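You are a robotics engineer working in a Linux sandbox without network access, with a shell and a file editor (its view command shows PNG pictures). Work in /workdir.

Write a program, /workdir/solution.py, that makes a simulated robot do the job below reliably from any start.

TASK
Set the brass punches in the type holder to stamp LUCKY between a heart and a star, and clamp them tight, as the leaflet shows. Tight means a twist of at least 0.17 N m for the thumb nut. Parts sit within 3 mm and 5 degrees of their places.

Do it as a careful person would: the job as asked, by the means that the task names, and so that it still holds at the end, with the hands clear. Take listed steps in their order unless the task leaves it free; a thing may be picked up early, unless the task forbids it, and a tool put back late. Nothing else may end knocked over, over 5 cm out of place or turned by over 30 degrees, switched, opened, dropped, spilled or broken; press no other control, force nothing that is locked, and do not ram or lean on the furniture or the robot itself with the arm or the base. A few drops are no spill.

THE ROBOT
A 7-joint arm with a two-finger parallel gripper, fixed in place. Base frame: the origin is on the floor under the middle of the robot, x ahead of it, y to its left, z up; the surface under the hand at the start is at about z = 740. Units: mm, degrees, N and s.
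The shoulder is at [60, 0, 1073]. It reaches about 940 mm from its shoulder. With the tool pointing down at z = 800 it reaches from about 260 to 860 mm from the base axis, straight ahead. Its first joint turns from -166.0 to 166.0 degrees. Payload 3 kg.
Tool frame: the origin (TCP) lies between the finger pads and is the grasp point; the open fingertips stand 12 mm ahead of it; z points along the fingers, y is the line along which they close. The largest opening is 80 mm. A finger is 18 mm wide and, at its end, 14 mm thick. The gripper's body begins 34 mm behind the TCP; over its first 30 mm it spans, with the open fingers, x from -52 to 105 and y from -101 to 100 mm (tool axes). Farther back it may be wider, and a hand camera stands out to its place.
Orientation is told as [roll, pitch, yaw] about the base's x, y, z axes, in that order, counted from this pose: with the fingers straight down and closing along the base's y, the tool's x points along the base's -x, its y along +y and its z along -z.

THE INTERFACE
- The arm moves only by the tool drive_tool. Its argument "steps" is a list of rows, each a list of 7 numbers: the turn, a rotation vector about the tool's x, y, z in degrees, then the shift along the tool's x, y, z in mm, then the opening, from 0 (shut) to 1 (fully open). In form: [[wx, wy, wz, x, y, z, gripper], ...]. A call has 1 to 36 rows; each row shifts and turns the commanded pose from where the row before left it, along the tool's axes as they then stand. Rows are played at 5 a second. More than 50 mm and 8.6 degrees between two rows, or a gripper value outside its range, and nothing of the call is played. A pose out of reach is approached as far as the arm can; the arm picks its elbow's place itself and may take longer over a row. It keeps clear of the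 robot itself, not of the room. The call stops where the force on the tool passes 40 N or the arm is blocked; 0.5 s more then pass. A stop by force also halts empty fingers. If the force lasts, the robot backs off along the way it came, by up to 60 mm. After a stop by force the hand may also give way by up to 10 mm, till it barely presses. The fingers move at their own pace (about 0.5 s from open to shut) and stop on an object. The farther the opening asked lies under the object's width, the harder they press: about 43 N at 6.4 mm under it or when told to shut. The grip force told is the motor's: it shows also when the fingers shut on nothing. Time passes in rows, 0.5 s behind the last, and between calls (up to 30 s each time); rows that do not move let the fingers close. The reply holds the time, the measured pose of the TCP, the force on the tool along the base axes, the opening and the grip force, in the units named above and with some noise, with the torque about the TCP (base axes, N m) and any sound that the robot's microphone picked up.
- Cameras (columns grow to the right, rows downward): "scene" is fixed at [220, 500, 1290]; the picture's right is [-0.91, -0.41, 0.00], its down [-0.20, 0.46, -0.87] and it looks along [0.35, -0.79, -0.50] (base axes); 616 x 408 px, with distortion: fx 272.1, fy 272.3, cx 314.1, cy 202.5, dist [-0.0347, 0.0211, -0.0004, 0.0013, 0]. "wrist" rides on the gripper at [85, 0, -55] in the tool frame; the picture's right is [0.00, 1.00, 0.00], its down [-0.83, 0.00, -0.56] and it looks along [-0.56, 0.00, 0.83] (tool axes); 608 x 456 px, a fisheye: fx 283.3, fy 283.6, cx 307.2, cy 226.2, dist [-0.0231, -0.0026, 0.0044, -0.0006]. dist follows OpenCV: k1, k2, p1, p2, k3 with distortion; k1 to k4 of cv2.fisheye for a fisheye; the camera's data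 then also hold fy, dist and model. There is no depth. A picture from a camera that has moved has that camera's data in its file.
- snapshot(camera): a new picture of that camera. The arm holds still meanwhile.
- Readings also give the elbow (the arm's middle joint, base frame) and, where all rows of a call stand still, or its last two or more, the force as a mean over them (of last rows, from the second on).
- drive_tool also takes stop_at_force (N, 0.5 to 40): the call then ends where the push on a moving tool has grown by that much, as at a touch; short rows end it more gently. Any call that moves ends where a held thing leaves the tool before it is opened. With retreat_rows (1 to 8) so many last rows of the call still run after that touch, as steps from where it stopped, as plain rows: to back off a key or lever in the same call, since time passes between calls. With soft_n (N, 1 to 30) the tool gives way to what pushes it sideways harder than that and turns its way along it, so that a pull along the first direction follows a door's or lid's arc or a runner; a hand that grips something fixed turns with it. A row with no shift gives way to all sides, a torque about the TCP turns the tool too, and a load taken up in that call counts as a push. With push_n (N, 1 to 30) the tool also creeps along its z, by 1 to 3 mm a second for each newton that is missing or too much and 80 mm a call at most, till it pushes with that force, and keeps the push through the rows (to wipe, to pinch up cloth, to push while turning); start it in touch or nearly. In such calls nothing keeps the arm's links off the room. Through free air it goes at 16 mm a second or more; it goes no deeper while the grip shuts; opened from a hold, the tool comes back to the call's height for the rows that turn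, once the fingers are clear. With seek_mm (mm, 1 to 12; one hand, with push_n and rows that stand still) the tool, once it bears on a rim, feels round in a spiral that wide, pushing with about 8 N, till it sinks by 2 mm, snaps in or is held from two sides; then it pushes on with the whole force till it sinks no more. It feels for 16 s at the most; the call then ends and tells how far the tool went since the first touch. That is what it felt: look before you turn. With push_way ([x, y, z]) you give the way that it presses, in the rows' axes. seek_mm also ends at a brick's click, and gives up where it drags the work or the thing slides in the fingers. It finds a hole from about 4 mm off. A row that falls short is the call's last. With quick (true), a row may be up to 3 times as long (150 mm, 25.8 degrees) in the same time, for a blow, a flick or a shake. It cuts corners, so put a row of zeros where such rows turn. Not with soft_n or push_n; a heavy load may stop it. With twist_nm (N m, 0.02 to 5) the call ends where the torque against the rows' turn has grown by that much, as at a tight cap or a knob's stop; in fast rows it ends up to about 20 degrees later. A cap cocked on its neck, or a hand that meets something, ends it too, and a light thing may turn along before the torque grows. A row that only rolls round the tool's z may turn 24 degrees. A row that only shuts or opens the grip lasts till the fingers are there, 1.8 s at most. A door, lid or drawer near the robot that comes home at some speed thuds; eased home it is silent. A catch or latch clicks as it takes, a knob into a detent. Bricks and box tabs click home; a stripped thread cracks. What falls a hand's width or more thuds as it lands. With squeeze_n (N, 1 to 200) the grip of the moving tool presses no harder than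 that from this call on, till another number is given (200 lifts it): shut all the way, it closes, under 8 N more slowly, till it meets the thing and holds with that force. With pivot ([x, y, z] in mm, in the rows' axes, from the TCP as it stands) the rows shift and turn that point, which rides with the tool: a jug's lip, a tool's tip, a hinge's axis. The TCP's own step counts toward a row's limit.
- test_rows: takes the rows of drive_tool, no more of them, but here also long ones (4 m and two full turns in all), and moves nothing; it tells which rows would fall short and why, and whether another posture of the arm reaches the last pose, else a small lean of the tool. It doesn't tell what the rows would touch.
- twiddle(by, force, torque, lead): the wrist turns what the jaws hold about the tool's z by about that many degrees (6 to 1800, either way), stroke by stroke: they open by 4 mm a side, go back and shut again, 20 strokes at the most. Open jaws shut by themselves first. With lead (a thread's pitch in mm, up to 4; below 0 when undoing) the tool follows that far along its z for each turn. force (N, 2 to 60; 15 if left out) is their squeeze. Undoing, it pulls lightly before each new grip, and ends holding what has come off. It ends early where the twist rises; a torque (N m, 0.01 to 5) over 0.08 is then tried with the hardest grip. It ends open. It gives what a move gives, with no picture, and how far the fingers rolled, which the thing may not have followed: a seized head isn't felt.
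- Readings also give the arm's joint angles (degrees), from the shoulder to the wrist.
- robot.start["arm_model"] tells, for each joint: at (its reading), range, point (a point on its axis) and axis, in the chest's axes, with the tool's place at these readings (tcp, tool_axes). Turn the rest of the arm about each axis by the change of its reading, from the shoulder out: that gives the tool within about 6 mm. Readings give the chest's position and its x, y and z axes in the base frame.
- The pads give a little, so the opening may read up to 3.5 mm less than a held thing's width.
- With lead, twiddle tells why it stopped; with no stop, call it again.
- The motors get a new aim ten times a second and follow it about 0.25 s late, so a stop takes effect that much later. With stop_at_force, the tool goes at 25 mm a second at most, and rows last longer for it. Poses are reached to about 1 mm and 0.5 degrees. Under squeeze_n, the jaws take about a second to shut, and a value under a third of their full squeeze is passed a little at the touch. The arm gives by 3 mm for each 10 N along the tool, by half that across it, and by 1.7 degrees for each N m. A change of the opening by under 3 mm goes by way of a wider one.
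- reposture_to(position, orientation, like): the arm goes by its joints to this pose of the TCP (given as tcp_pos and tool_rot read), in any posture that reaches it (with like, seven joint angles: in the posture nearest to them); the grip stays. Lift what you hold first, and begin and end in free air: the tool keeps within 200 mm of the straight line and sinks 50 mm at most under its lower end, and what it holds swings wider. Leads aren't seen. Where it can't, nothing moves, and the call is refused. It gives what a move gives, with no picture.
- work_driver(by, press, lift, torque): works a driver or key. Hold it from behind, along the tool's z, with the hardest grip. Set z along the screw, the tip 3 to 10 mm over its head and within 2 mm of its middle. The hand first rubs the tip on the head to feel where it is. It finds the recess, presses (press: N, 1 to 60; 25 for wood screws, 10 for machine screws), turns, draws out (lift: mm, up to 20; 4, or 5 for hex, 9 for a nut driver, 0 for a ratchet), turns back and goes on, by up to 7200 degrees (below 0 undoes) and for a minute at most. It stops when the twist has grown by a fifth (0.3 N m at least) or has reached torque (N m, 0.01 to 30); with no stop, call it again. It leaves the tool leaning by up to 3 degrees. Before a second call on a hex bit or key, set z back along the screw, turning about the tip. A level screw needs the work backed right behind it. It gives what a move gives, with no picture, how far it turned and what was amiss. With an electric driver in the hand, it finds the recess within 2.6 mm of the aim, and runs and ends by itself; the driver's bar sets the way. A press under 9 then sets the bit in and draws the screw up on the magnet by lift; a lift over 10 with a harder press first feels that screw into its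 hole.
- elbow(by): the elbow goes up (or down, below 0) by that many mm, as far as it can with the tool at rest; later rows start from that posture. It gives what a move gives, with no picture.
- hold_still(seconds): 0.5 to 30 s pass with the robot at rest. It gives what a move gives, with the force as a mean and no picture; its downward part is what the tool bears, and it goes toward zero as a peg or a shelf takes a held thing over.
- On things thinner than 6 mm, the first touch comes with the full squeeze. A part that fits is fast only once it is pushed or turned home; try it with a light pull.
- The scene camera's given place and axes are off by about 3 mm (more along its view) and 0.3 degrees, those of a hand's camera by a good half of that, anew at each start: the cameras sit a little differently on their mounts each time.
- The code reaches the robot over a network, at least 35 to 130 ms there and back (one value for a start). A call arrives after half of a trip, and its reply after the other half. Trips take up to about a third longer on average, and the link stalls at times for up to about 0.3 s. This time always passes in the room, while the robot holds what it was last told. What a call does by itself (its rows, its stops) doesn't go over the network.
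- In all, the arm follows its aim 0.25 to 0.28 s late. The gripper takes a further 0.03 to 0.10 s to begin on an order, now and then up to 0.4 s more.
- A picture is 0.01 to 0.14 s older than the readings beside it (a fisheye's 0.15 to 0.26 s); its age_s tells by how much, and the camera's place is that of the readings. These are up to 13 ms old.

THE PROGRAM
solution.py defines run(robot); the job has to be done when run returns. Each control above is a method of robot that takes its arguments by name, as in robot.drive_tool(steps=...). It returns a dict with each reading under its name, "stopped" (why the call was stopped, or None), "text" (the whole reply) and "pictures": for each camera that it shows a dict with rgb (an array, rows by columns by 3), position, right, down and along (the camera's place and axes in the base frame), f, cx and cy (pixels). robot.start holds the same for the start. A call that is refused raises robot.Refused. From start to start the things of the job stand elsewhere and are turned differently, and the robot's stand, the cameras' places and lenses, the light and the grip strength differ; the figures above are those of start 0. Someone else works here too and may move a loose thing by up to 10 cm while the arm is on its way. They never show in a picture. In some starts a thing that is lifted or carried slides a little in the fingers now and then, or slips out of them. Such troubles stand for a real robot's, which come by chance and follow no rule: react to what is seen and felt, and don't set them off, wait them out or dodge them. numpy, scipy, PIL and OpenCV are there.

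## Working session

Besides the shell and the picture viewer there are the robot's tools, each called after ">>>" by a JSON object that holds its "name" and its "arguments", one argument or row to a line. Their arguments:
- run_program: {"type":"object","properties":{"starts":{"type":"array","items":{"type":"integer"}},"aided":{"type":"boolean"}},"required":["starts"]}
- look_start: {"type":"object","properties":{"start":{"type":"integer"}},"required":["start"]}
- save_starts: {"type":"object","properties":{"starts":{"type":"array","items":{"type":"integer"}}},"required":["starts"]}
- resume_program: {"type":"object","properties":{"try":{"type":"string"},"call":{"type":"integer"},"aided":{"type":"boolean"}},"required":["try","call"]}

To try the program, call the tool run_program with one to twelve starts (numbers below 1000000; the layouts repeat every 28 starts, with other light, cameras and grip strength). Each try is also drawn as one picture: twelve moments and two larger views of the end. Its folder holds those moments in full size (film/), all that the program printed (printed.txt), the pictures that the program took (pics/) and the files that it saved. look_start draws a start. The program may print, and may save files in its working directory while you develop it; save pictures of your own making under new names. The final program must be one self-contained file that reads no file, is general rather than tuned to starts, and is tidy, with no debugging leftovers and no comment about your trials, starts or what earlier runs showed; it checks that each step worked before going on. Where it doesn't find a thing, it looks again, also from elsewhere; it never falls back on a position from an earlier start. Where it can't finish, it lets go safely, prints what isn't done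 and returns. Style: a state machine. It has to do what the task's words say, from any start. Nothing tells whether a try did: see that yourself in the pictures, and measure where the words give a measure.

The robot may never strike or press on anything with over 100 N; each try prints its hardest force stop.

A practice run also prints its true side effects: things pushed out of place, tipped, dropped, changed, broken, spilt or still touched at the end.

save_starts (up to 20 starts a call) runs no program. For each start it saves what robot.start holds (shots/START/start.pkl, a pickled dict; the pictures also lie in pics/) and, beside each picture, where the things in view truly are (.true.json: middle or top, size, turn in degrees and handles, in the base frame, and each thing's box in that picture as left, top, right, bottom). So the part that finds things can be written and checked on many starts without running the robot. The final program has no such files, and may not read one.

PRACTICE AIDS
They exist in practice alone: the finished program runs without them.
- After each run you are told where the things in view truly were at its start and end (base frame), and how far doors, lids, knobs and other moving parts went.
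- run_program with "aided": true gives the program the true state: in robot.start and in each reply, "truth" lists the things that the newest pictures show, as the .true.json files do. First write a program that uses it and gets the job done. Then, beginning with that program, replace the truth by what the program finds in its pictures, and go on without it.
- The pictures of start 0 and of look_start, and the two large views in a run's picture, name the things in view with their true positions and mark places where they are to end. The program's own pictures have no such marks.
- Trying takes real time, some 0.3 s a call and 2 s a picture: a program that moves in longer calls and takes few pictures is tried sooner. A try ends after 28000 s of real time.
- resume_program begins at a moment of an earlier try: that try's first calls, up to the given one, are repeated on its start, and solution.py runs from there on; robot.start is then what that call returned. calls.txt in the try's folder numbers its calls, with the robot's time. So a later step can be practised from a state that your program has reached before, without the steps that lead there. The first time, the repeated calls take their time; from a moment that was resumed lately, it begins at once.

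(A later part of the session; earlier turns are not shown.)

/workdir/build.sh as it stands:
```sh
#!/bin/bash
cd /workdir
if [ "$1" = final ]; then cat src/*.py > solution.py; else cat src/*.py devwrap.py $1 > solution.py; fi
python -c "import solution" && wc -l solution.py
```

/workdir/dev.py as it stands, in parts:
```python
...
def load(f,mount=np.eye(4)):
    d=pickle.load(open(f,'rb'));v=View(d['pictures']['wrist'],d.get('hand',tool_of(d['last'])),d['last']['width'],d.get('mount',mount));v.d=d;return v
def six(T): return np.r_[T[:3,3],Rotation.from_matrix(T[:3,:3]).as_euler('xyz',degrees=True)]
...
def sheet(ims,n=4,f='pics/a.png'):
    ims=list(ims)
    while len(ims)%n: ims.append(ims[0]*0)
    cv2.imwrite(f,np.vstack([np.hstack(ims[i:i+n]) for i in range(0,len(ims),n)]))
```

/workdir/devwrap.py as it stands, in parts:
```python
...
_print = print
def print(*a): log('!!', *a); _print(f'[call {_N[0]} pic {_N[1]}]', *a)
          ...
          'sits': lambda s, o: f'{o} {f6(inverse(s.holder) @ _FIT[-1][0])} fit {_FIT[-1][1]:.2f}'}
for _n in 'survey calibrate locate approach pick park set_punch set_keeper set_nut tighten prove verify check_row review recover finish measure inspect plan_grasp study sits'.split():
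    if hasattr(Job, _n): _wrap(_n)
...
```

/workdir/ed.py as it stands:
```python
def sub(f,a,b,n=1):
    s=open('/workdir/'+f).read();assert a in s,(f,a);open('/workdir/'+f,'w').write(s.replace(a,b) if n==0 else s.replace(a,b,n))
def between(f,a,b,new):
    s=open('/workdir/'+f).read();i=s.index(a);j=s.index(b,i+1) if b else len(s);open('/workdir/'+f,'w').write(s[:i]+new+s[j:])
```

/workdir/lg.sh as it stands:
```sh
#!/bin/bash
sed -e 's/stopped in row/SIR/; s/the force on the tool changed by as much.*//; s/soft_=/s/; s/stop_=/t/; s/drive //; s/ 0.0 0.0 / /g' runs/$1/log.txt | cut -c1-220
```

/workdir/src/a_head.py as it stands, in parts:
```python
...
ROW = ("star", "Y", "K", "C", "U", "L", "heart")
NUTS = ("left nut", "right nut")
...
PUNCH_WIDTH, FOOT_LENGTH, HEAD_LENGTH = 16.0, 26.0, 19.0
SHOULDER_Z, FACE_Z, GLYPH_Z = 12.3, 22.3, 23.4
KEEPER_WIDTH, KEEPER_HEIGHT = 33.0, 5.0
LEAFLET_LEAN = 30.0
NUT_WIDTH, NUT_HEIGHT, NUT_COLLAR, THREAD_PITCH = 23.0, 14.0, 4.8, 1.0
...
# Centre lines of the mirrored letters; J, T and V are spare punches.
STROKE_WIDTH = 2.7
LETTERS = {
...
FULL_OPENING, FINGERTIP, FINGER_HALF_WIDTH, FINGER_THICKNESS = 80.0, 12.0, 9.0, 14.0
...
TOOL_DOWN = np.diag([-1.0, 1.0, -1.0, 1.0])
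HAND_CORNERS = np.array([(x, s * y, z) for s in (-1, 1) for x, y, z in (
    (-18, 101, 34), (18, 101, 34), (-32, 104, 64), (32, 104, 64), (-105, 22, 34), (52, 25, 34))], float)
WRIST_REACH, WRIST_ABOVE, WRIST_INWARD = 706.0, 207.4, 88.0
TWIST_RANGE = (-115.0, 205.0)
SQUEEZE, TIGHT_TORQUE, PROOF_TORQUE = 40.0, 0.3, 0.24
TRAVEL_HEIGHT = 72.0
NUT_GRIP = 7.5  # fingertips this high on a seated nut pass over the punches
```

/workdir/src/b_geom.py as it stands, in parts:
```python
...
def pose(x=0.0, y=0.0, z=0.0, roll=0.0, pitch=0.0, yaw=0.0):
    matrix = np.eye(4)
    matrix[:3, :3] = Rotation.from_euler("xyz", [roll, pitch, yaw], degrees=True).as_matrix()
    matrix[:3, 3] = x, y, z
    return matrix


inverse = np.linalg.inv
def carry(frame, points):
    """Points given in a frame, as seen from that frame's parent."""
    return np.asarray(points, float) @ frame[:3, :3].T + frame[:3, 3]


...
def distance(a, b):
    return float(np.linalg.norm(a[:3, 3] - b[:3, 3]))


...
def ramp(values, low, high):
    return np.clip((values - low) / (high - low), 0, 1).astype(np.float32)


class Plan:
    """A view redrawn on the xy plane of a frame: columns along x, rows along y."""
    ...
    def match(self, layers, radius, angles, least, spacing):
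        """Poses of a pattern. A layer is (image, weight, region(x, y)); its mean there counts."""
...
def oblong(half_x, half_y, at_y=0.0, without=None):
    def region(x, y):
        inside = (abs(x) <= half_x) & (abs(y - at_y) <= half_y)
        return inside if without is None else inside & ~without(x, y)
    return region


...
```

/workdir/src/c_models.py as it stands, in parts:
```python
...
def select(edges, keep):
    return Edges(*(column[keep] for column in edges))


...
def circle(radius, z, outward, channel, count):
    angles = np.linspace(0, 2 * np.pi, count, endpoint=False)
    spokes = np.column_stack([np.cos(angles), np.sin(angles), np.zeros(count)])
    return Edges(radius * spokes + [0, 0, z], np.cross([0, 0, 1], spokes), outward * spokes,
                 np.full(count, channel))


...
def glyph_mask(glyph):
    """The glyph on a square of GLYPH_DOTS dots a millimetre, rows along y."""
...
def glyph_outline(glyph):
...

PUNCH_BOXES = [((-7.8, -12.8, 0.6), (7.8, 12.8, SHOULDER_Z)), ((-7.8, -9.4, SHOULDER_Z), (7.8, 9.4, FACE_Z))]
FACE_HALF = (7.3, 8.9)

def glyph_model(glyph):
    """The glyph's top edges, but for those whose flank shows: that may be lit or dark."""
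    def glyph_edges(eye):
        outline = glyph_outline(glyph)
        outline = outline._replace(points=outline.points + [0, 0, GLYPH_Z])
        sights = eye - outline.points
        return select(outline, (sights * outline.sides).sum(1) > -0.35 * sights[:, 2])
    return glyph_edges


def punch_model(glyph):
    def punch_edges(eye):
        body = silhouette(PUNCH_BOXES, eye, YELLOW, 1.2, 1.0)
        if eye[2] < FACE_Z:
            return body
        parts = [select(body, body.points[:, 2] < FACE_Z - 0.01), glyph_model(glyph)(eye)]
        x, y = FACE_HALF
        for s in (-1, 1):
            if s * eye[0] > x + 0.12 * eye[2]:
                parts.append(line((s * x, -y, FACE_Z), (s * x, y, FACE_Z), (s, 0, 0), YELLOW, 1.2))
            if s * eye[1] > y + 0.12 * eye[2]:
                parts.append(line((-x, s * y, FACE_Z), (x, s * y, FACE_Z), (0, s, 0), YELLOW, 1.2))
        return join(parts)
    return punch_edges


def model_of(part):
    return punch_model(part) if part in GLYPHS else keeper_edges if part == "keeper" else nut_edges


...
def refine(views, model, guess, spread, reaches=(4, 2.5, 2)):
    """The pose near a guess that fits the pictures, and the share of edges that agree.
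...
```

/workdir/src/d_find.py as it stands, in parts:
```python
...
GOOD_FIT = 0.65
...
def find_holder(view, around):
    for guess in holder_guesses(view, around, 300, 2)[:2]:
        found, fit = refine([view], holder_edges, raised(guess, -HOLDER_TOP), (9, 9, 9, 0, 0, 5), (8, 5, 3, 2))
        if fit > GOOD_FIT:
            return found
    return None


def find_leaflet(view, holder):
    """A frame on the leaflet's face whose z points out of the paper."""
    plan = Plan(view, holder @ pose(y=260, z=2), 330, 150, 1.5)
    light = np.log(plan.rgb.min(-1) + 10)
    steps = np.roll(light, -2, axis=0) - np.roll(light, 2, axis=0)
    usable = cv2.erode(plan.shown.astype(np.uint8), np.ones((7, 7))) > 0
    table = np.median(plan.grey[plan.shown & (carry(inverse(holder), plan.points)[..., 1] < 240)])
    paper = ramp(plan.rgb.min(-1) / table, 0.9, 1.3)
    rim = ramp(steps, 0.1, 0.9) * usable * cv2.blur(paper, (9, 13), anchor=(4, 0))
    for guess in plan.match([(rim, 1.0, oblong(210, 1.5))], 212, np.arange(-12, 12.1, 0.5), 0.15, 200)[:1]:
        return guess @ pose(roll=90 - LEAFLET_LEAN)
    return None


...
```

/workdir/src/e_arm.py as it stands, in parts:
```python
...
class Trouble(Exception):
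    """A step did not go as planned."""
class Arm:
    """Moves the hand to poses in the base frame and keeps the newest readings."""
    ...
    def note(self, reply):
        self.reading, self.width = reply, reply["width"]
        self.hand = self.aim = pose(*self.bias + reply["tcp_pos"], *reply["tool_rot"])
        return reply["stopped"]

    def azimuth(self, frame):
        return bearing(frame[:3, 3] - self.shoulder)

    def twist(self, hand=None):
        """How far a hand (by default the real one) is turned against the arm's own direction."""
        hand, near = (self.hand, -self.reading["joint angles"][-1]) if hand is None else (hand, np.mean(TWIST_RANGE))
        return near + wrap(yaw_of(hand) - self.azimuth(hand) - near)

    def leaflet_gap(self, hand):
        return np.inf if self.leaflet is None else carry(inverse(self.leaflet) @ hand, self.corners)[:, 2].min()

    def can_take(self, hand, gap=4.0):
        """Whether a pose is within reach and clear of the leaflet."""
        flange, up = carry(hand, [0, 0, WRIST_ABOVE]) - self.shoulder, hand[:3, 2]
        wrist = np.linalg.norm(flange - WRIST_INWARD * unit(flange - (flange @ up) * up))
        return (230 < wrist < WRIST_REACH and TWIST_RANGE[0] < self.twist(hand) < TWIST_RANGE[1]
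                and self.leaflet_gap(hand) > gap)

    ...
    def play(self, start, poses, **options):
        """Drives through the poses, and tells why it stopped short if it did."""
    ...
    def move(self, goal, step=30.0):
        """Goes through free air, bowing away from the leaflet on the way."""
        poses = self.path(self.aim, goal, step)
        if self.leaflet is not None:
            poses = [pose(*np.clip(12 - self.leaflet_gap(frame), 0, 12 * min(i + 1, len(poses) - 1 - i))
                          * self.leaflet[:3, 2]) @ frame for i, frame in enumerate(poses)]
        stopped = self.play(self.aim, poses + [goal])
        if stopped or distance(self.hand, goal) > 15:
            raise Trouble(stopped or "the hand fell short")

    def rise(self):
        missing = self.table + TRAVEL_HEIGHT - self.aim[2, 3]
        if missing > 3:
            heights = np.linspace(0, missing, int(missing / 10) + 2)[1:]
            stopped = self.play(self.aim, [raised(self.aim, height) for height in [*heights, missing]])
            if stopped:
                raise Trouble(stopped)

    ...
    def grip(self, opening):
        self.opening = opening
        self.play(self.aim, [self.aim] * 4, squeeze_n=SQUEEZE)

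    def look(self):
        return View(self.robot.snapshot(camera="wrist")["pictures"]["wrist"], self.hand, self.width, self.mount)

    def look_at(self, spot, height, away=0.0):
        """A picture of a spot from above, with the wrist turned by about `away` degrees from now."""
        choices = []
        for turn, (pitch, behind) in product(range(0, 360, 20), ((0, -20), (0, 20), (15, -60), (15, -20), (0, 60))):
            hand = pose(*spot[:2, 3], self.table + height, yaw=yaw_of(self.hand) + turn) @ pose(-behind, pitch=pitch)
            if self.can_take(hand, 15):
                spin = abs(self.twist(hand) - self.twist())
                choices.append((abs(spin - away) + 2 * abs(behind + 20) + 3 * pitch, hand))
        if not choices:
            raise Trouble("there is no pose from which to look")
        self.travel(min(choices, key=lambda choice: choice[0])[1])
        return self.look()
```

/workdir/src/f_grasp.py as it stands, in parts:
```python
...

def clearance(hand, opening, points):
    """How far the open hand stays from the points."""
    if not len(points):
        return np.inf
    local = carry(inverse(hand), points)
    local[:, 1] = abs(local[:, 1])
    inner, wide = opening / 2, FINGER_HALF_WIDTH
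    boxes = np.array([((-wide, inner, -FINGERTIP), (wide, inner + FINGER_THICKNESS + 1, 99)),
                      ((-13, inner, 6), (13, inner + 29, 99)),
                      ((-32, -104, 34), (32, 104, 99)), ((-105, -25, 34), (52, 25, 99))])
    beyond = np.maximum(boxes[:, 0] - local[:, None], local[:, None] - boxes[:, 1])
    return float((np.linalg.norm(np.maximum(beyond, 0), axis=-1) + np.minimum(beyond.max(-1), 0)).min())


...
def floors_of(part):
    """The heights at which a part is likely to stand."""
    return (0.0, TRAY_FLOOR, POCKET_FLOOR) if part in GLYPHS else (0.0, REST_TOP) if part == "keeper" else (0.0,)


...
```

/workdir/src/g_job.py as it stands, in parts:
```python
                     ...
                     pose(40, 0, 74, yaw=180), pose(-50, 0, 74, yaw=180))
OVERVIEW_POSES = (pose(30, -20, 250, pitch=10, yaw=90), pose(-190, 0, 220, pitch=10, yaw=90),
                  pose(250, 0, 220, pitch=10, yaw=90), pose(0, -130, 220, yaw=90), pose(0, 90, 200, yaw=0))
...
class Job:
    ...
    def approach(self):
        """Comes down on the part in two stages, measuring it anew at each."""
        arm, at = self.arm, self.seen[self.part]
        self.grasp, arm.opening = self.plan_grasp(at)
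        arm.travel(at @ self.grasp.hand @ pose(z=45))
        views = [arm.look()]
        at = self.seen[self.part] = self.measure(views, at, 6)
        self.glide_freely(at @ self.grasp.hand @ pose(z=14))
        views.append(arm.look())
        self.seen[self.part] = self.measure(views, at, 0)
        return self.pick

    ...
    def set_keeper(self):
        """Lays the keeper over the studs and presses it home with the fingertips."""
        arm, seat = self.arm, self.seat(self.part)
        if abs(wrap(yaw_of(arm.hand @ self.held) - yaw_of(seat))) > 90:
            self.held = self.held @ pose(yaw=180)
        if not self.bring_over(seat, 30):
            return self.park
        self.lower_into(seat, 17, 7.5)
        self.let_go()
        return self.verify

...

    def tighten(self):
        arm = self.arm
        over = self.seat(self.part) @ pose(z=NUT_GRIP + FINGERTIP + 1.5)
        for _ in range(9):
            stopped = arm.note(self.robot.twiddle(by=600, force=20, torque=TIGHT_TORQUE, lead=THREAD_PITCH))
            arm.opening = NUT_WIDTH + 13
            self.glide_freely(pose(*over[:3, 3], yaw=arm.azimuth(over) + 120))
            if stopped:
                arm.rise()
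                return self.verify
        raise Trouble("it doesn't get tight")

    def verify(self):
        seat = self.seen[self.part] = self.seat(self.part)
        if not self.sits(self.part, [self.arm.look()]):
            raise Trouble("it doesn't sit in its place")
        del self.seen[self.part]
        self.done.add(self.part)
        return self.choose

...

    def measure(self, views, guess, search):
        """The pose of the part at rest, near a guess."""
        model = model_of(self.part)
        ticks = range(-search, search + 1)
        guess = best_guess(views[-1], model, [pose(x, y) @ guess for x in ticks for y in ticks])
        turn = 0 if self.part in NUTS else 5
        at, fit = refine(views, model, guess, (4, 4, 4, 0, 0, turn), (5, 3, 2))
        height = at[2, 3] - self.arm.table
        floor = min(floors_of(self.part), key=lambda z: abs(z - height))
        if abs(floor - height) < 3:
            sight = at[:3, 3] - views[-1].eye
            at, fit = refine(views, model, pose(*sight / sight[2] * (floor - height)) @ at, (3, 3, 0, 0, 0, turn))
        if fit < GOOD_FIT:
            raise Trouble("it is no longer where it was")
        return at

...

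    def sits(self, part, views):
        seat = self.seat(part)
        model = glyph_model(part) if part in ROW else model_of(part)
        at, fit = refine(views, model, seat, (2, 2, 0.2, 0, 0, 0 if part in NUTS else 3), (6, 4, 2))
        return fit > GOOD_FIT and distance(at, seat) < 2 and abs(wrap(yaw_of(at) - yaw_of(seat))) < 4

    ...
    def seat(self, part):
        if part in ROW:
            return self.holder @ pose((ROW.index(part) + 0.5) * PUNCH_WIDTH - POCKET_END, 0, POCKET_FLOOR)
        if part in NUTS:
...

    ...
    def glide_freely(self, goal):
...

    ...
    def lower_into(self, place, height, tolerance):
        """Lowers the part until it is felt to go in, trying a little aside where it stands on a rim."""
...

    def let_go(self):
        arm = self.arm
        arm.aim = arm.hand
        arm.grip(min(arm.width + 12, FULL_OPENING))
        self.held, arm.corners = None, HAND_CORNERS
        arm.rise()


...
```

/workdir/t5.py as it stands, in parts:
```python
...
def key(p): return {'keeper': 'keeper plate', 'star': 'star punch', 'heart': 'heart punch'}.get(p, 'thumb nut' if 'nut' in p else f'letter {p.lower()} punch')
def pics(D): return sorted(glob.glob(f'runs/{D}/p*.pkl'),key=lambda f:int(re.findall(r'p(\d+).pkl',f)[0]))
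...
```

View /workdir/pics/a.png

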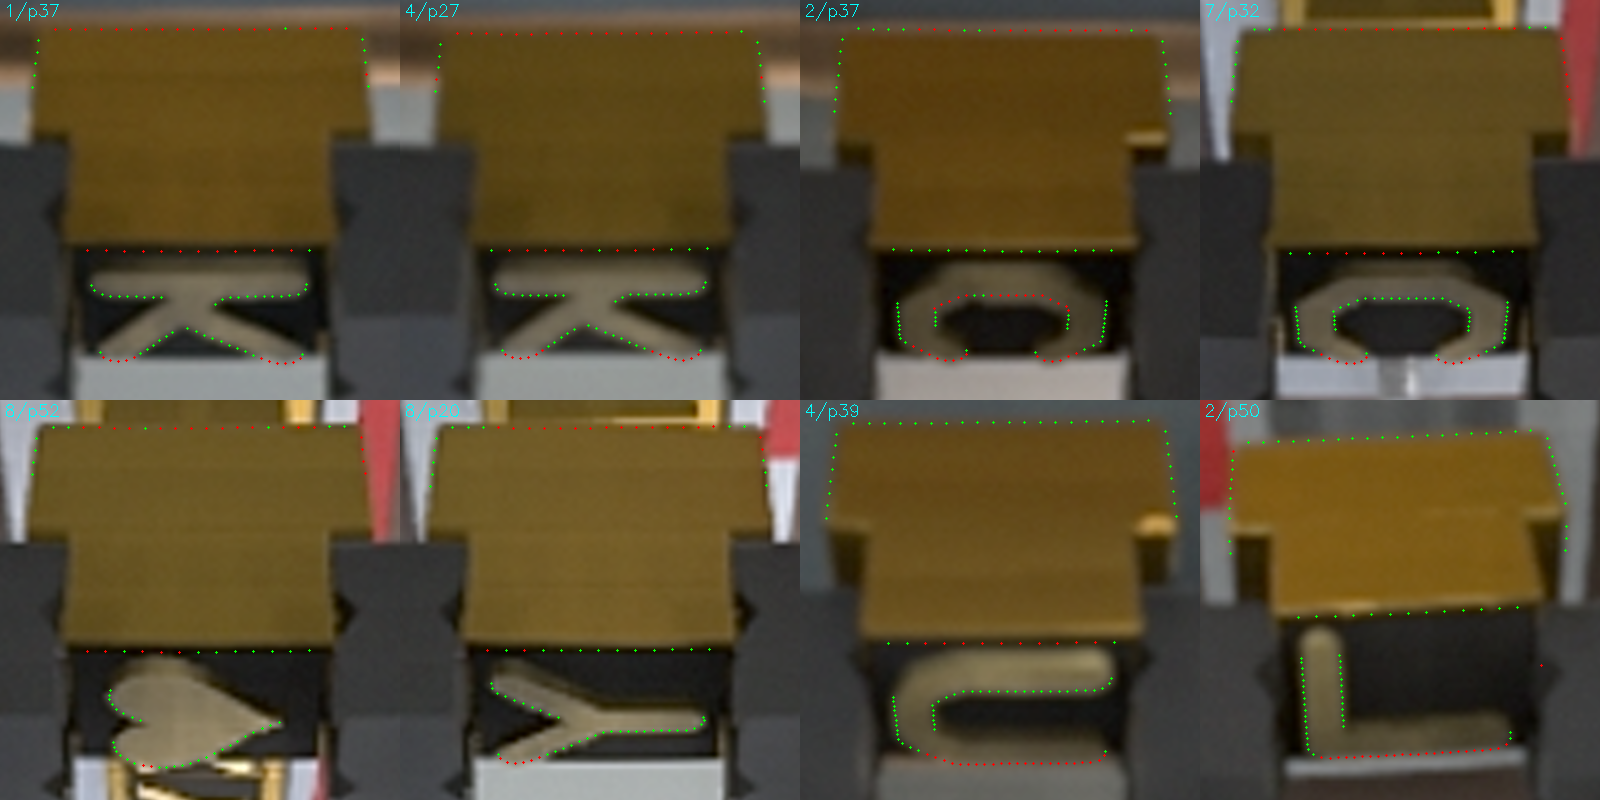

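```bash
cd /workdir && python - <<'EOF'
from ed import *
between('src/c_models.py','def glyph_model','def punch_model','''def glyph_model(glyph):
    """The glyph's top edges that stand against the black face, with no flank in between."""
    def glyph_edges(eye):
        outline = glyph_outline(glyph)
        outline = outline._replace(points=outline.points + [0, 0, GLYPH_Z])
        slants = (eye - outline.points) / max(eye[2] - GLYPH_Z, 1.0)
        behind = outline.points - (GLYPH_Z - FACE_Z) * slants
        on_face = (abs(behind[:, :2]) < np.subtract(FACE_HALF, 0.4)).all(1)
        return select(outline, on_face & ((slants * outline.sides).sum(1) > -0.35))
    return glyph_edges


''')
EOF
cat > t6.py <<'EOF'
__name__='x';exec(open('t5.py').read())
S=[]
for s in (1,2,3,4,7,8):
    for f in pics(f'011_start{s}'):
        d=pickle.load(open(f,'rb'));p=d['part']
        if p not in ROW or d['held'] is not None and p in('L','star'): continue
        v=load(f)
        if d['held'] is not None: g=v.hand@d['held']
        else:
            t=[t for t in d['truth'] if t['name']==key(p)]
            if not t or t[0]['centre'][2]>757: continue
            g=pose(*t[0]['centre'][:2],d['holder'][2,3]+4,yaw=t[0]['yaw'])
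            if distance(g,v.hand)>115: continue
        g,q=refine([v],model_of(p),g,(2,2,0,0,0,2),(5,3,2))
        if q>.6: S.append((v,p,g,d['held'] is not None))
S=S[::2]+[];print(len(S))
def ev(x):
    global PUNCH_BOXES,FACE_HALF,GLYPH_Z,FACE_Z,STROKE_WIDTH
    hx,fy,hy,z0,fx_,fy_,GLYPH_Z,FACE_Z,STROKE_WIDTH=x
    glyph_mask.cache_clear();glyph_outline.cache_clear()
    PUNCH_BOXES=[((-hx,-fy,z0),(hx,fy,12.3)),((-hx,-hy,12.3),(hx,hy,FACE_Z))];FACE_HALF=(fx_,fy_)
    return np.mean([refine([v],model_of(p),g,(2,2,0,0,0,2),(3,2))[1] for v,p,g,h in S])
x=np.array([7.8,12.8,9.4,.6,7.3,8.9,23.4,22.3,2.7]);best=ev(x);print(best)
for r in range(3):
    for i in range(len(x)):
        for d in (.15,-.15):
            y=x.copy();y[i]+=d*(2 if i==3 else 1);e=ev(y)
            if e>best: x,best=y,e;break
    print(x,best,flush=True)
ev(x)
for held in (0,1):
  for p0 in ROW:
    o=[]
    for v,p,g,h in S:
        if p==p0 and h==held:
            a,q=refine([v],model_of(p),g,(2,2,0,0,0,2));b,q2=refine([v],model_of(p),a,(3,3,3,0,5*h,2));o.append([q,q2,*six(inverse(a)@b)[[2,4]]])
    if o: print(held,p0,np.mean(o,0),np.std(o,0))
EOF
time python t6.py
```

```text
95
0.8915484877033317
[ 7.8  12.8   9.55  0.6   7.45  9.05 23.55 22.15  2.85] 0.9183233286517702
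[ 7.65 12.8   9.7   0.6   7.3   8.9  23.7  22.15  2.85] 0.921846932397979
[ 7.65 12.8   9.85  0.6   7.3   8.9  23.7  22.15  2.85] 0.9219605767620961
0 star [ 0.93  0.95 -0.11  0.  ] [0.04 0.02 1.6  0.  ]
0 Y [ 0.94  0.96 -0.81  0.  ] [0.03 0.03 1.67 0.  ]
0 K [ 0.96  0.97 -0.42  0.  ] [0.03 0.02 0.41 0.  ]
0 C [0.95 0.95 0.01 0.  ] [0.03 0.03 0.39 0.  ]
0 U [ 0.95  0.95 -0.34  0.  ] [0.04 0.04 0.45 0.  ]
0 L [ 0.93  0.96 -0.9   0.  ] [0.07 0.03 1.63 0.  ]
0 heart [0.96 0.96 0.25 0.  ] [0.02 0.02 0.23 0.  ]
1 Y [ 0.9   0.91 -0.28  0.05] [0.09 0.08 0.45 0.19]
1 K [ 0.83  0.85  0.45 -1.28] [0.12 0.11 1.01 1.22]
1 C [ 0.78  0.83 -0.2  -1.68] [0.09 0.07 0.38 2.38]
1 U [ 0.93  0.96 -0.68  0.44] [0.03 0.03 0.35 0.69]
1 heart [ 0.87  0.9   0.17 -0.53] [0.12 0.1  0.57 1.25]
real	1m22.661s
user	1m18.704s
sys	0m2.674s
```

```bash
cd /workdir && python - <<'EOF'
from ed import *
sub('src/a_head.py','= 12.3, 22.3, 23.4','= 12.3, 22.15, 23.65')
sub('src/a_head.py','STROKE_WIDTH = 2.7','STROKE_WIDTH = 2.85')
between('src/c_models.py','PUNCH_BOXES =','\n\n','''PUNCH_BOXES = [((-7.7, -12.8, 0.6), (7.7, 12.8, SHOULDER_Z)), ((-7.7, -9.5, SHOULDER_Z), (7.7, 9.5, FACE_Z))]
FACE_HALF = (7.35, 8.95)''')
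EOF
cat > h1.py <<'EOF'
def run(robot):
    a=Arm(robot)
    def rd(tag):
        T=[]
        for i in range(4):
            a.note(robot.hold_still(seconds=.5));T.append(a.reading['wrist_torque'][2])
        _print(tag,a.reading['tool_rot'][2],T,a.width,a.reading['grip_force'])
    rd('open')
    a.note(robot.drive_tool(steps=[[0,0,0,0,0,0,0]]*4,squeeze_n=200));rd('shut')
    for i in range(8):
        s=a.note(robot.drive_tool(steps=[[0,0,1,0,0,0,0]]*(1 if i<4 else 5)));rd(f"turn {a.reading['wrist_torque'][2]}")
    for t in (.15,.2,.25,.3):
        a.note(robot.drive_tool(steps=[[0,0,0,0,0,0,.42]]*3))
        a.note(robot.drive_tool(steps=[[0,0,0,0,0,0,0]]*4));rd('shut')
        s=a.note(robot.drive_tool(steps=[[0,0,1,0,0,0,0]]*30,twist_nm=t));rd(f"twist {t} {s} {a.reading['wrist_torque'][2]}")
    a.note(robot.drive_tool(steps=[[0,0,0,0,0,0,.42]]*3))
    a.note(robot.drive_tool(steps=[[0,0,0,0,0,0,0]]*4));rd('shut')
    for i in range(8):
        s=a.note(robot.drive_tool(steps=[[0,0,-1,0,0,0,0]]*(1 if i<3 else 10)));rd(f"undo {a.reading['wrist_torque'][2]}")
    for i in range(14):
        s=a.note(robot.drive_tool(steps=[[0,0,1,0,0,0,0]]*5));rd(f"redo {a.reading['wrist_torque'][2]} {[t['yaw'] for t in robot.snapshot(camera='wrist')['truth'] if t['name']=='thumb nut' and t['centre'][2]>760]}")
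EOF
./build.sh h1.py
```

```text
1289 solution.py
```

>>> {"name": "resume_program", "arguments": {
  "try": "011_start1",
  "call": 270,
  "aided": true
}}

```text
start 1: the program ran to its end; ended at 929 s after 223 calls; force stops 0; side effects: type nut is still touched; picture: runs/012_start1/film.png
truly, at the start (base frame, mm): star punch middle [738.0, 160.0, 756.0], turned 101.0 degrees; letter y punch middle [730.0, 63.0, 756.0], turned 99.0 degrees; letter k punch middle [657.0, 209.0, 756.0], turned -84.0 degrees; letter c punch middle [736.0, 13.0, 756.0], turned -174.0 degrees; letter u punch middle [674.0, 57.0, 756.0], turned 6.0 degrees; letter l punch middle [713.0, 215.0, 756.0], turned 96.0 degrees; heart punch middle [667.0, 122.0, 756.0], turned -57.0 degrees; keeper plate middle [735.0, -164.0, 754.0], turned -96.0 degrees; thumb nut middle [642.0, -363.0, 747.0], turned 131.0 degrees; thumb nut middle [476.0, -184.0, 747.0], turned -154.0 degrees; letter v punch middle [663.0, 158.0, 756.0], turned 96.0 degrees; type holder middle [570.0, -10.0, 756.0], turned -90.0 degrees; type tray middle [697.0, 111.0, 745.0], turned -84.0 degrees; letter t punch middle [724.0, 114.0, 756.0], turned 6.0 degrees; red snap stone middle [695.0, 490.0, 752.0], turned -90.0 degrees
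truly, at the end (base frame, mm): star punch middle [570.0, 39.0, 760.0], turned -90.0 degrees; letter y punch middle [570.0, 23.0, 760.0], turned -90.0 degrees; letter k punch middle [570.0, 7.0, 760.0], turned -90.0 degrees; letter c punch middle [570.0, -9.0, 760.0], turned -90.0 degrees; letter u punch middle [570.0, -25.0, 760.0], turned -90.0 degrees; letter l punch middle [569.0, -41.0, 760.0], turned -90.0 degrees; heart punch middle [570.0, -58.0, 760.0], turned -90.0 degrees; keeper plate middle [570.0, -10.0, 762.0], turned -90.0 degrees; thumb nut middle [570.0, 70.0, 772.0], turned -78.0 degrees; type holder middle [570.0, -10.0, 756.0], turned -90.0 degrees; letter v punch middle [663.0, 158.0, 756.0], turned 96.0 degrees; letter j punch middle [680.0, 6.0, 756.0], turned -89.0 degrees; type tray middle [697.0, 111.0, 745.0], turned -84.0 degrees; letter t punch middle [724.0, 114.0, 756.0], turned 6.0 degrees; keeper rest middle [735.0, -164.0, 746.0], turned -96.0 degrees; leaflet middle [904.0, -2.0, 873.0], turned -93.0 degrees
1 127.3 [0.08, 0.02, 0.0, 0.0] 22.5 29.7
turn 0.09 126.0 [0.02, 0.05, -0.01, 0.02] 22.5 30.6
turn 0.14 125.4 [0.08, -0.03, 0.03, -0.02] 22.2 29.7
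turn 0.14 124.1 [0.11, 0.08, -0.01, 0.08] 22.2 30.1
turn 0.22 119.4 [0.09, 0.1, 0.1, 0.06] 22.2 30.2
turn 0.17 114.4 [0.09, 0.08, 0.08, 0.1] 22.8 30.0
turn 0.26 109.4 [0.1, 0.11, 0.1, 0.11] 22.5 30.6
turn 0.16 104.1 [0.12, 0.07, 0.09, 0.07] 22.9 29.8
shut 104.2 [0.02, -0.01, 0.04, -0.02] 22.9 29.9
twist 0.15 stopped in row 3: the torque grew by the amount asked; the commanded pose is now the measured one -0.18 103.9 [-0.13, -0.01, -0.03, 0.02] 22.9 30.0
shut 103.9 [0.04, 0.01, 0.01, 0.0] 22.7 29.8
twist 0.2 stopped in row 2: the torque grew by the amount asked; the commanded pose is now the measured one -0.12 103.4 [-0.08, -0.08, -0.06, -0.02] 22.7 30.3
shut 103.4 [-0.01, 0.02, 0.03, -0.02] 23.0 29.9
twist 0.25 stopped in row 19: the torque grew by the amount asked; the commanded pose is now the measured one 0.0 86.3 [0.05, -0.06, 0.07, -0.05] 22.4 30.2
shut 86.3 [0.05, 0.01, -0.05, -0.05] 22.4 30.0
twist 0.3 stopped in row 4: the torque grew by the amount asked; the commanded pose is now the measured one -0.01 83.9 [-0.01, 0.0, 0.03, -0.02] 22.4 30.5
shut 83.9 [-0.01, -0.06, 0.03, -0.08] 22.6 30.6
undo -0.07 84.9 [-0.03, -0.04, 0.01, 0.0] 22.6 30.2
undo -0.15 85.8 [0.01, 0.01, -0.01, -0.1] 22.6 30.0
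undo -0.15 86.8 [-0.04, -0.07, -0.04, -0.07] 22.6 30.0
undo -0.22 96.9 [-0.1, -0.05, -0.08, -0.1] 22.6 30.3
undo -0.14 106.7 [-0.03, -0.03, 0.0, -0.05] 22.6 30.1
undo -0.08 117.0 [-0.03, 0.01, 0.01, -0.04] 22.4 29.7
undo -0.02 126.9 [0.0, 0.01, 0.01, 0.05] 22.4 29.7
undo -0.05 136.9 [-0.03, -0.04, -0.01, -0.03] 22.4 30.4
redo 0.03 [-36.0] 131.9 [0.0, 0.01, 0.02, 0.02] 22.4 30.1
redo 0.02 [-41.0] 127.2 [0.04, 0.02, 0.0, 0.02] 22.4 30.3
redo 0.05 [-46.0] 122.1 [0.03, 0.02, 0.02, 0.02] 22.4 29.4
redo 0.08 [-50.0] 117.2 [0.0, 0.04, -0.02, -0.03] 22.4 29.6
redo 0.09 [-55.0] 111.8 [0.01, 0.02, 0.03, 0.02] 22.4 29.9
redo 0.06 [-59.0] 107.1 [0.07, 0.08, 0.01, 0.07] 22.4 30.3
redo 0.18 [-63.0] 102.1 [0.08, 0.06, -0.01, 0.02] 22.4 30.0
redo 0.19 [-67.0] 97.1 [0.1, 0.05, 0.05, 0.05] 22.4 30.4
redo 0.23 [-70.0] 91.9 [0.08, 0.1, 0.06, 0.06] 22.4 30.4
redo 0.23 [-74.0] 87.1 [0.12, 0.09, 0.05, 0.1] 22.8 29.9
redo 0.25 [-76.0] 82.2 [0.12, 0.12, 0.09, 0.1] 22.8 29.4
redo 0.26 [-77.0] 77.1 [0.1, 0.09, 0.1, 0.05] 22.9 29.4
redo 0.22 [-78.0] 72.1 [0.16, 0.12, 0.11, 0.11] 23.0 29.7
redo 0.1 [-78.0] 67.0 [0.1, 0.08, 0.05, 0.08] 22.9 30.0
```

```bash
cd /workdir && python - <<'EOF'
from ed import *
sub('src/a_head.py','SQUEEZE, TIGHT_TORQUE, PROOF_TORQUE = 40.0, 0.3, 0.24','''SQUEEZE = 45.0
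SNUG_TORQUE, TIGHT_TORQUE, AMPLE_TORQUE = 0.14, 0.2, 0.26''')
sub('src/a_head.py','LEAFLET_LEAN = 30.0','LEAFLET_LEAN, LEAFLET_HALF_WIDTH = 30.0, 210.0')
between('src/d_find.py','    rim = ramp(steps','    return None','''    rim = (ramp(steps, 0.1, 0.7) * cv2.blur(paper, (9, 13), anchor=(4, 0)) - 0.2) * usable
    layers = [(rim, 1.0, oblong(LEAFLET_HALF_WIDTH, 1.5))]
    for guess in plan.match(layers, LEAFLET_HALF_WIDTH + 2, np.arange(-12, 12.1, 0.5), 0.05, 200)[:1]:
        return guess @ pose(roll=90 - LEAFLET_LEAN)
''')
EOF
cat > t4.py <<'EOF'
exec(open('dev.py').read())
ims=[]
for D in ['010_start0']+[f'011_start{s}' for s in (1,2,3,4,7,8)]:
    d=pickle.load(open(f'runs/{D}/p9.pkl','rb'));H=d['holder']
    v=load(f'runs/{D}/p9.pkl');L=inverse(H)@find_leaflet(v,H);print(D,six(L))
    p=Plan(v,H@pose(y=260,z=2),399,100,1.5);a=np.clip(p.rgb[:,:,::-1],0,255).astype(np.uint8).copy()
    for e in carry(L,[[-210,0,0],[0,0,0],[210,0,0]]): cv2.circle(a,(int((e[0]+399)/1.5),int((e[1]-160)/1.5)),3,(0,0,255),-1)
    ims.append(a[::-1])
sheet(ims,2)
EOF
python t4.py; for s in 2 4; do ./lg.sh 011_start$s | grep -B7 -m1 "no longer" | grep -E "true|study" | cut -c1-150; done
```

```text
010_start0 [ 31.5 260.    2.   60.    0.   -1. ]
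011_start1 [ 46.5 239.    2.   60.    0.   -3. ]
011_start2 [-12.  261.5   2.   60.    0.    0.5]
011_start3 [-51.  252.5   2.   60.    0.    3. ]
011_start4 [-96.  227.    2.   60.    0.   -1.5]
011_start7 [-24.  233.    2.   60.    0.   -0.5]
011_start8 [ 46.5 257.    2.   60.    0.    1.5]
  #21 pic p11 true [-159.0 172.3 15.4 104.0] tilt 0
  #23 pic p12 true [-159.0 172.3 15.4 104.0] tilt 0
  #151 pic p49 true [-84.4 113.2 16.0 173.2] tilt 0
  #153 pic p50 true [-20.6 89.4 16.0 172.2] tilt 0
```

View /workdir/pics/a.png

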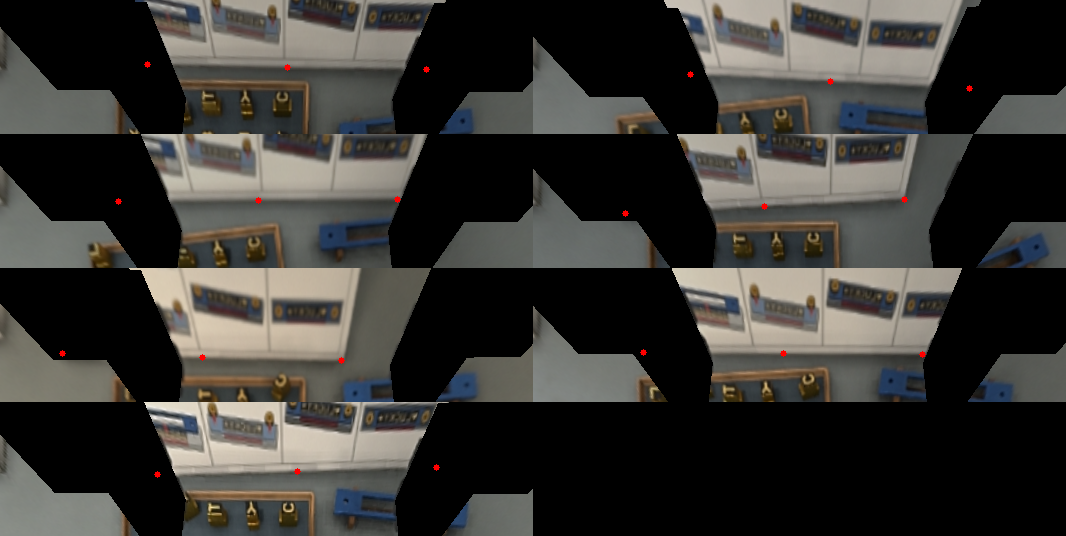

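```bash
cd /workdir && python - <<'EOF'
from ed import *
between('src/g_job.py','OVERVIEW_POSES =','NUDGES','''OVERVIEW_POSES = (pose(30, 45, 270, yaw=90), pose(-190, 40, 220, yaw=90), pose(250, 40, 220, yaw=90),
                  pose(0, -110, 220, yaw=90), pose(-30, 90, 220, yaw=0))
''')
between('src/e_arm.py','    def leaflet_gap','    def can_take','''    def leaflet_gap(self, hand):
        if self.leaflet is None:
            return np.inf
        along, _, ahead = carry(inverse(self.leaflet) @ hand, self.corners).T
        return np.maximum(ahead, abs(along) - LEAFLET_HALF_WIDTH - 15).min()

''')
sub('src/e_arm.py','''    def look(self):
''','''    def look(self):
        self.play(self.aim, [self.aim])
''')
sub('src/e_arm.py','stopped = self.play(self.aim, poses + [goal])','stopped = self.play(self.aim, poses)')
sub('src/e_arm.py','for height in [*heights, missing]]','for height in heights]')
sub('src/e_arm.py','''    def look(self):''','''    def turn(self, degrees):
        """Turns the hand clockwise, slowly, and tells the twist that it then feels."""
        self.play(self.aim, [self.aim @ pose(yaw=-angle) for angle in np.linspace(0, degrees, 6)[1:]])
        return self.reading["wrist_torque"][2]

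    def look(self):''')
sub('src/e_arm.py','''    def look_at(self, spot, height, away=0.0):
        """A picture of a spot from above, with the wrist turned by about `away` degrees from now."""''','''    def look_at(self, spot, height, away=0.0):
        """A picture of a spot from above, with the wrist turned by about `away` degrees from now."""
        self.opening = self.opening and FULL_OPENING''')
between('src/g_job.py','    def tighten','    def verify','''    def run_down(self):
        """Spins the nut down its thread until it is snug."""
        arm = self.arm
        for _ in range(7):
            snug = arm.note(self.robot.twiddle(by=600, force=20, torque=SNUG_TORQUE, lead=THREAD_PITCH))
            self.straddle_nut()
            if snug:
                return self.tighten
        raise Trouble("it doesn't get snug")

    def tighten(self):
        """Turns the nut on in small steps, till the twist is ample or the fingers can do no more."""
        arm, twists = self.arm, [0.0] * 3
        for _ in range(4):
            idle = np.mean([arm.turn(0) for _ in range(3)])
            arm.grip(0)
            for _ in range(12):
                twists = sorted(twists + [arm.turn(5) - idle])[1:]
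                if np.mean(twists) > AMPLE_TORQUE:
                    break
            arm.grip(NUT_OPENING)
            if np.mean(twists) > TIGHT_TORQUE:
                arm.rise()
                return self.verify
            self.straddle_nut()
        raise Trouble(f"the twist is only {np.mean(twists):.2f} N m")

''')
sub('src/g_job.py','''HAND_CORNERS
        return self.tighten''','''HAND_CORNERS
        return self.run_down''')
sub('src/g_job.py','''    def let_go(self):''','''    def straddle_nut(self):
        """Stands the open fingers round the nut on its stud, ready to turn it."""
        over = self.seat(self.part) @ pose(z=NUT_GRIP + FINGERTIP + 1.5)
        self.arm.opening = NUT_OPENING
        self.glide_freely(pose(*over[:3, 3], yaw=self.arm.azimuth(over) + np.clip(self.arm.twist(), 0, 170)))

    def let_go(self):''')
sub('src/a_head.py','NUT_GRIP =','NUT_OPENING = 36.0\nNUT_GRIP =')
sub('src/g_job.py','''        self.lower_into(seat, 17, 7.5)
''','''        tips = carry(inverse(self.held), fingertips(arm.width, 4))
        self.lower_into(seat, 17, max(2.0, -tips[:, 2].min()) + 1.5)
''')
sub('src/f_grasp.py','def clearance','''def fingertips(opening, thickness=FINGER_THICKNESS):
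    """The corners of the fingers' ends, in the hand's frame."""
    return np.array([(x, side * (opening / 2 + out), -FINGERTIP) for x, side, out in
                     product((-FINGER_HALF_WIDTH, FINGER_HALF_WIDTH), (-1, 1), (0, thickness))])


def clearance''')
sub('src/g_job.py','''        views = [arm.look()]
        at = self.seen''','''        views = [self.view, arm.look()]
        at = self.seen''')
between('src/g_job.py','    def measure','    def sits','''    def measure(self, views, guess):
        """The pose of the part at rest, near a guess; the newest view has to bear it out."""
        model, turn = model_of(self.part), 0 if self.part in NUTS else 5
        at = refine(views, model, guess, (4, 4, 4, 0, 0, turn), (7, 4, 2))[0]
        height = at[2, 3] - self.arm.table
        floor = min(floors_of(self.part), key=lambda z: abs(z - height))
        if abs(floor - height) < 2.5:
            sight = at[:3, 3] - views[-1].eye
            at = pose(*sight / sight[2] * (floor - height)) @ at
        at, fit = refine(views[-1:], model, at, (2, 2, 0, 0, 0, turn))
        if fit < GOOD_FIT:
            raise Trouble("it is no longer where it was")
        return at

    def inspect(self):
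        """Measures how the part lies in the fingers: as it was gripped, or slid and tilted."""
        arm, model = self.arm, model_of(self.part)
        view = arm.look()
        turn = 1 if self.part == "keeper" else 0
        at, fit = refine([view], model, arm.hand @ self.held, (1, 1, 0, 0, 0, turn))
        self.held = inverse(arm.hand) @ at

''')
sub('src/g_job.py','self.measure(views, at, 6)','self.measure(views, at)')
sub('src/g_job.py','self.measure(views, at, 0)','self.measure(views, at)')
sub('devwrap.py','tighten prove','run_down tighten')
EOF
./build.sh
```

```text
1307 solution.py
```

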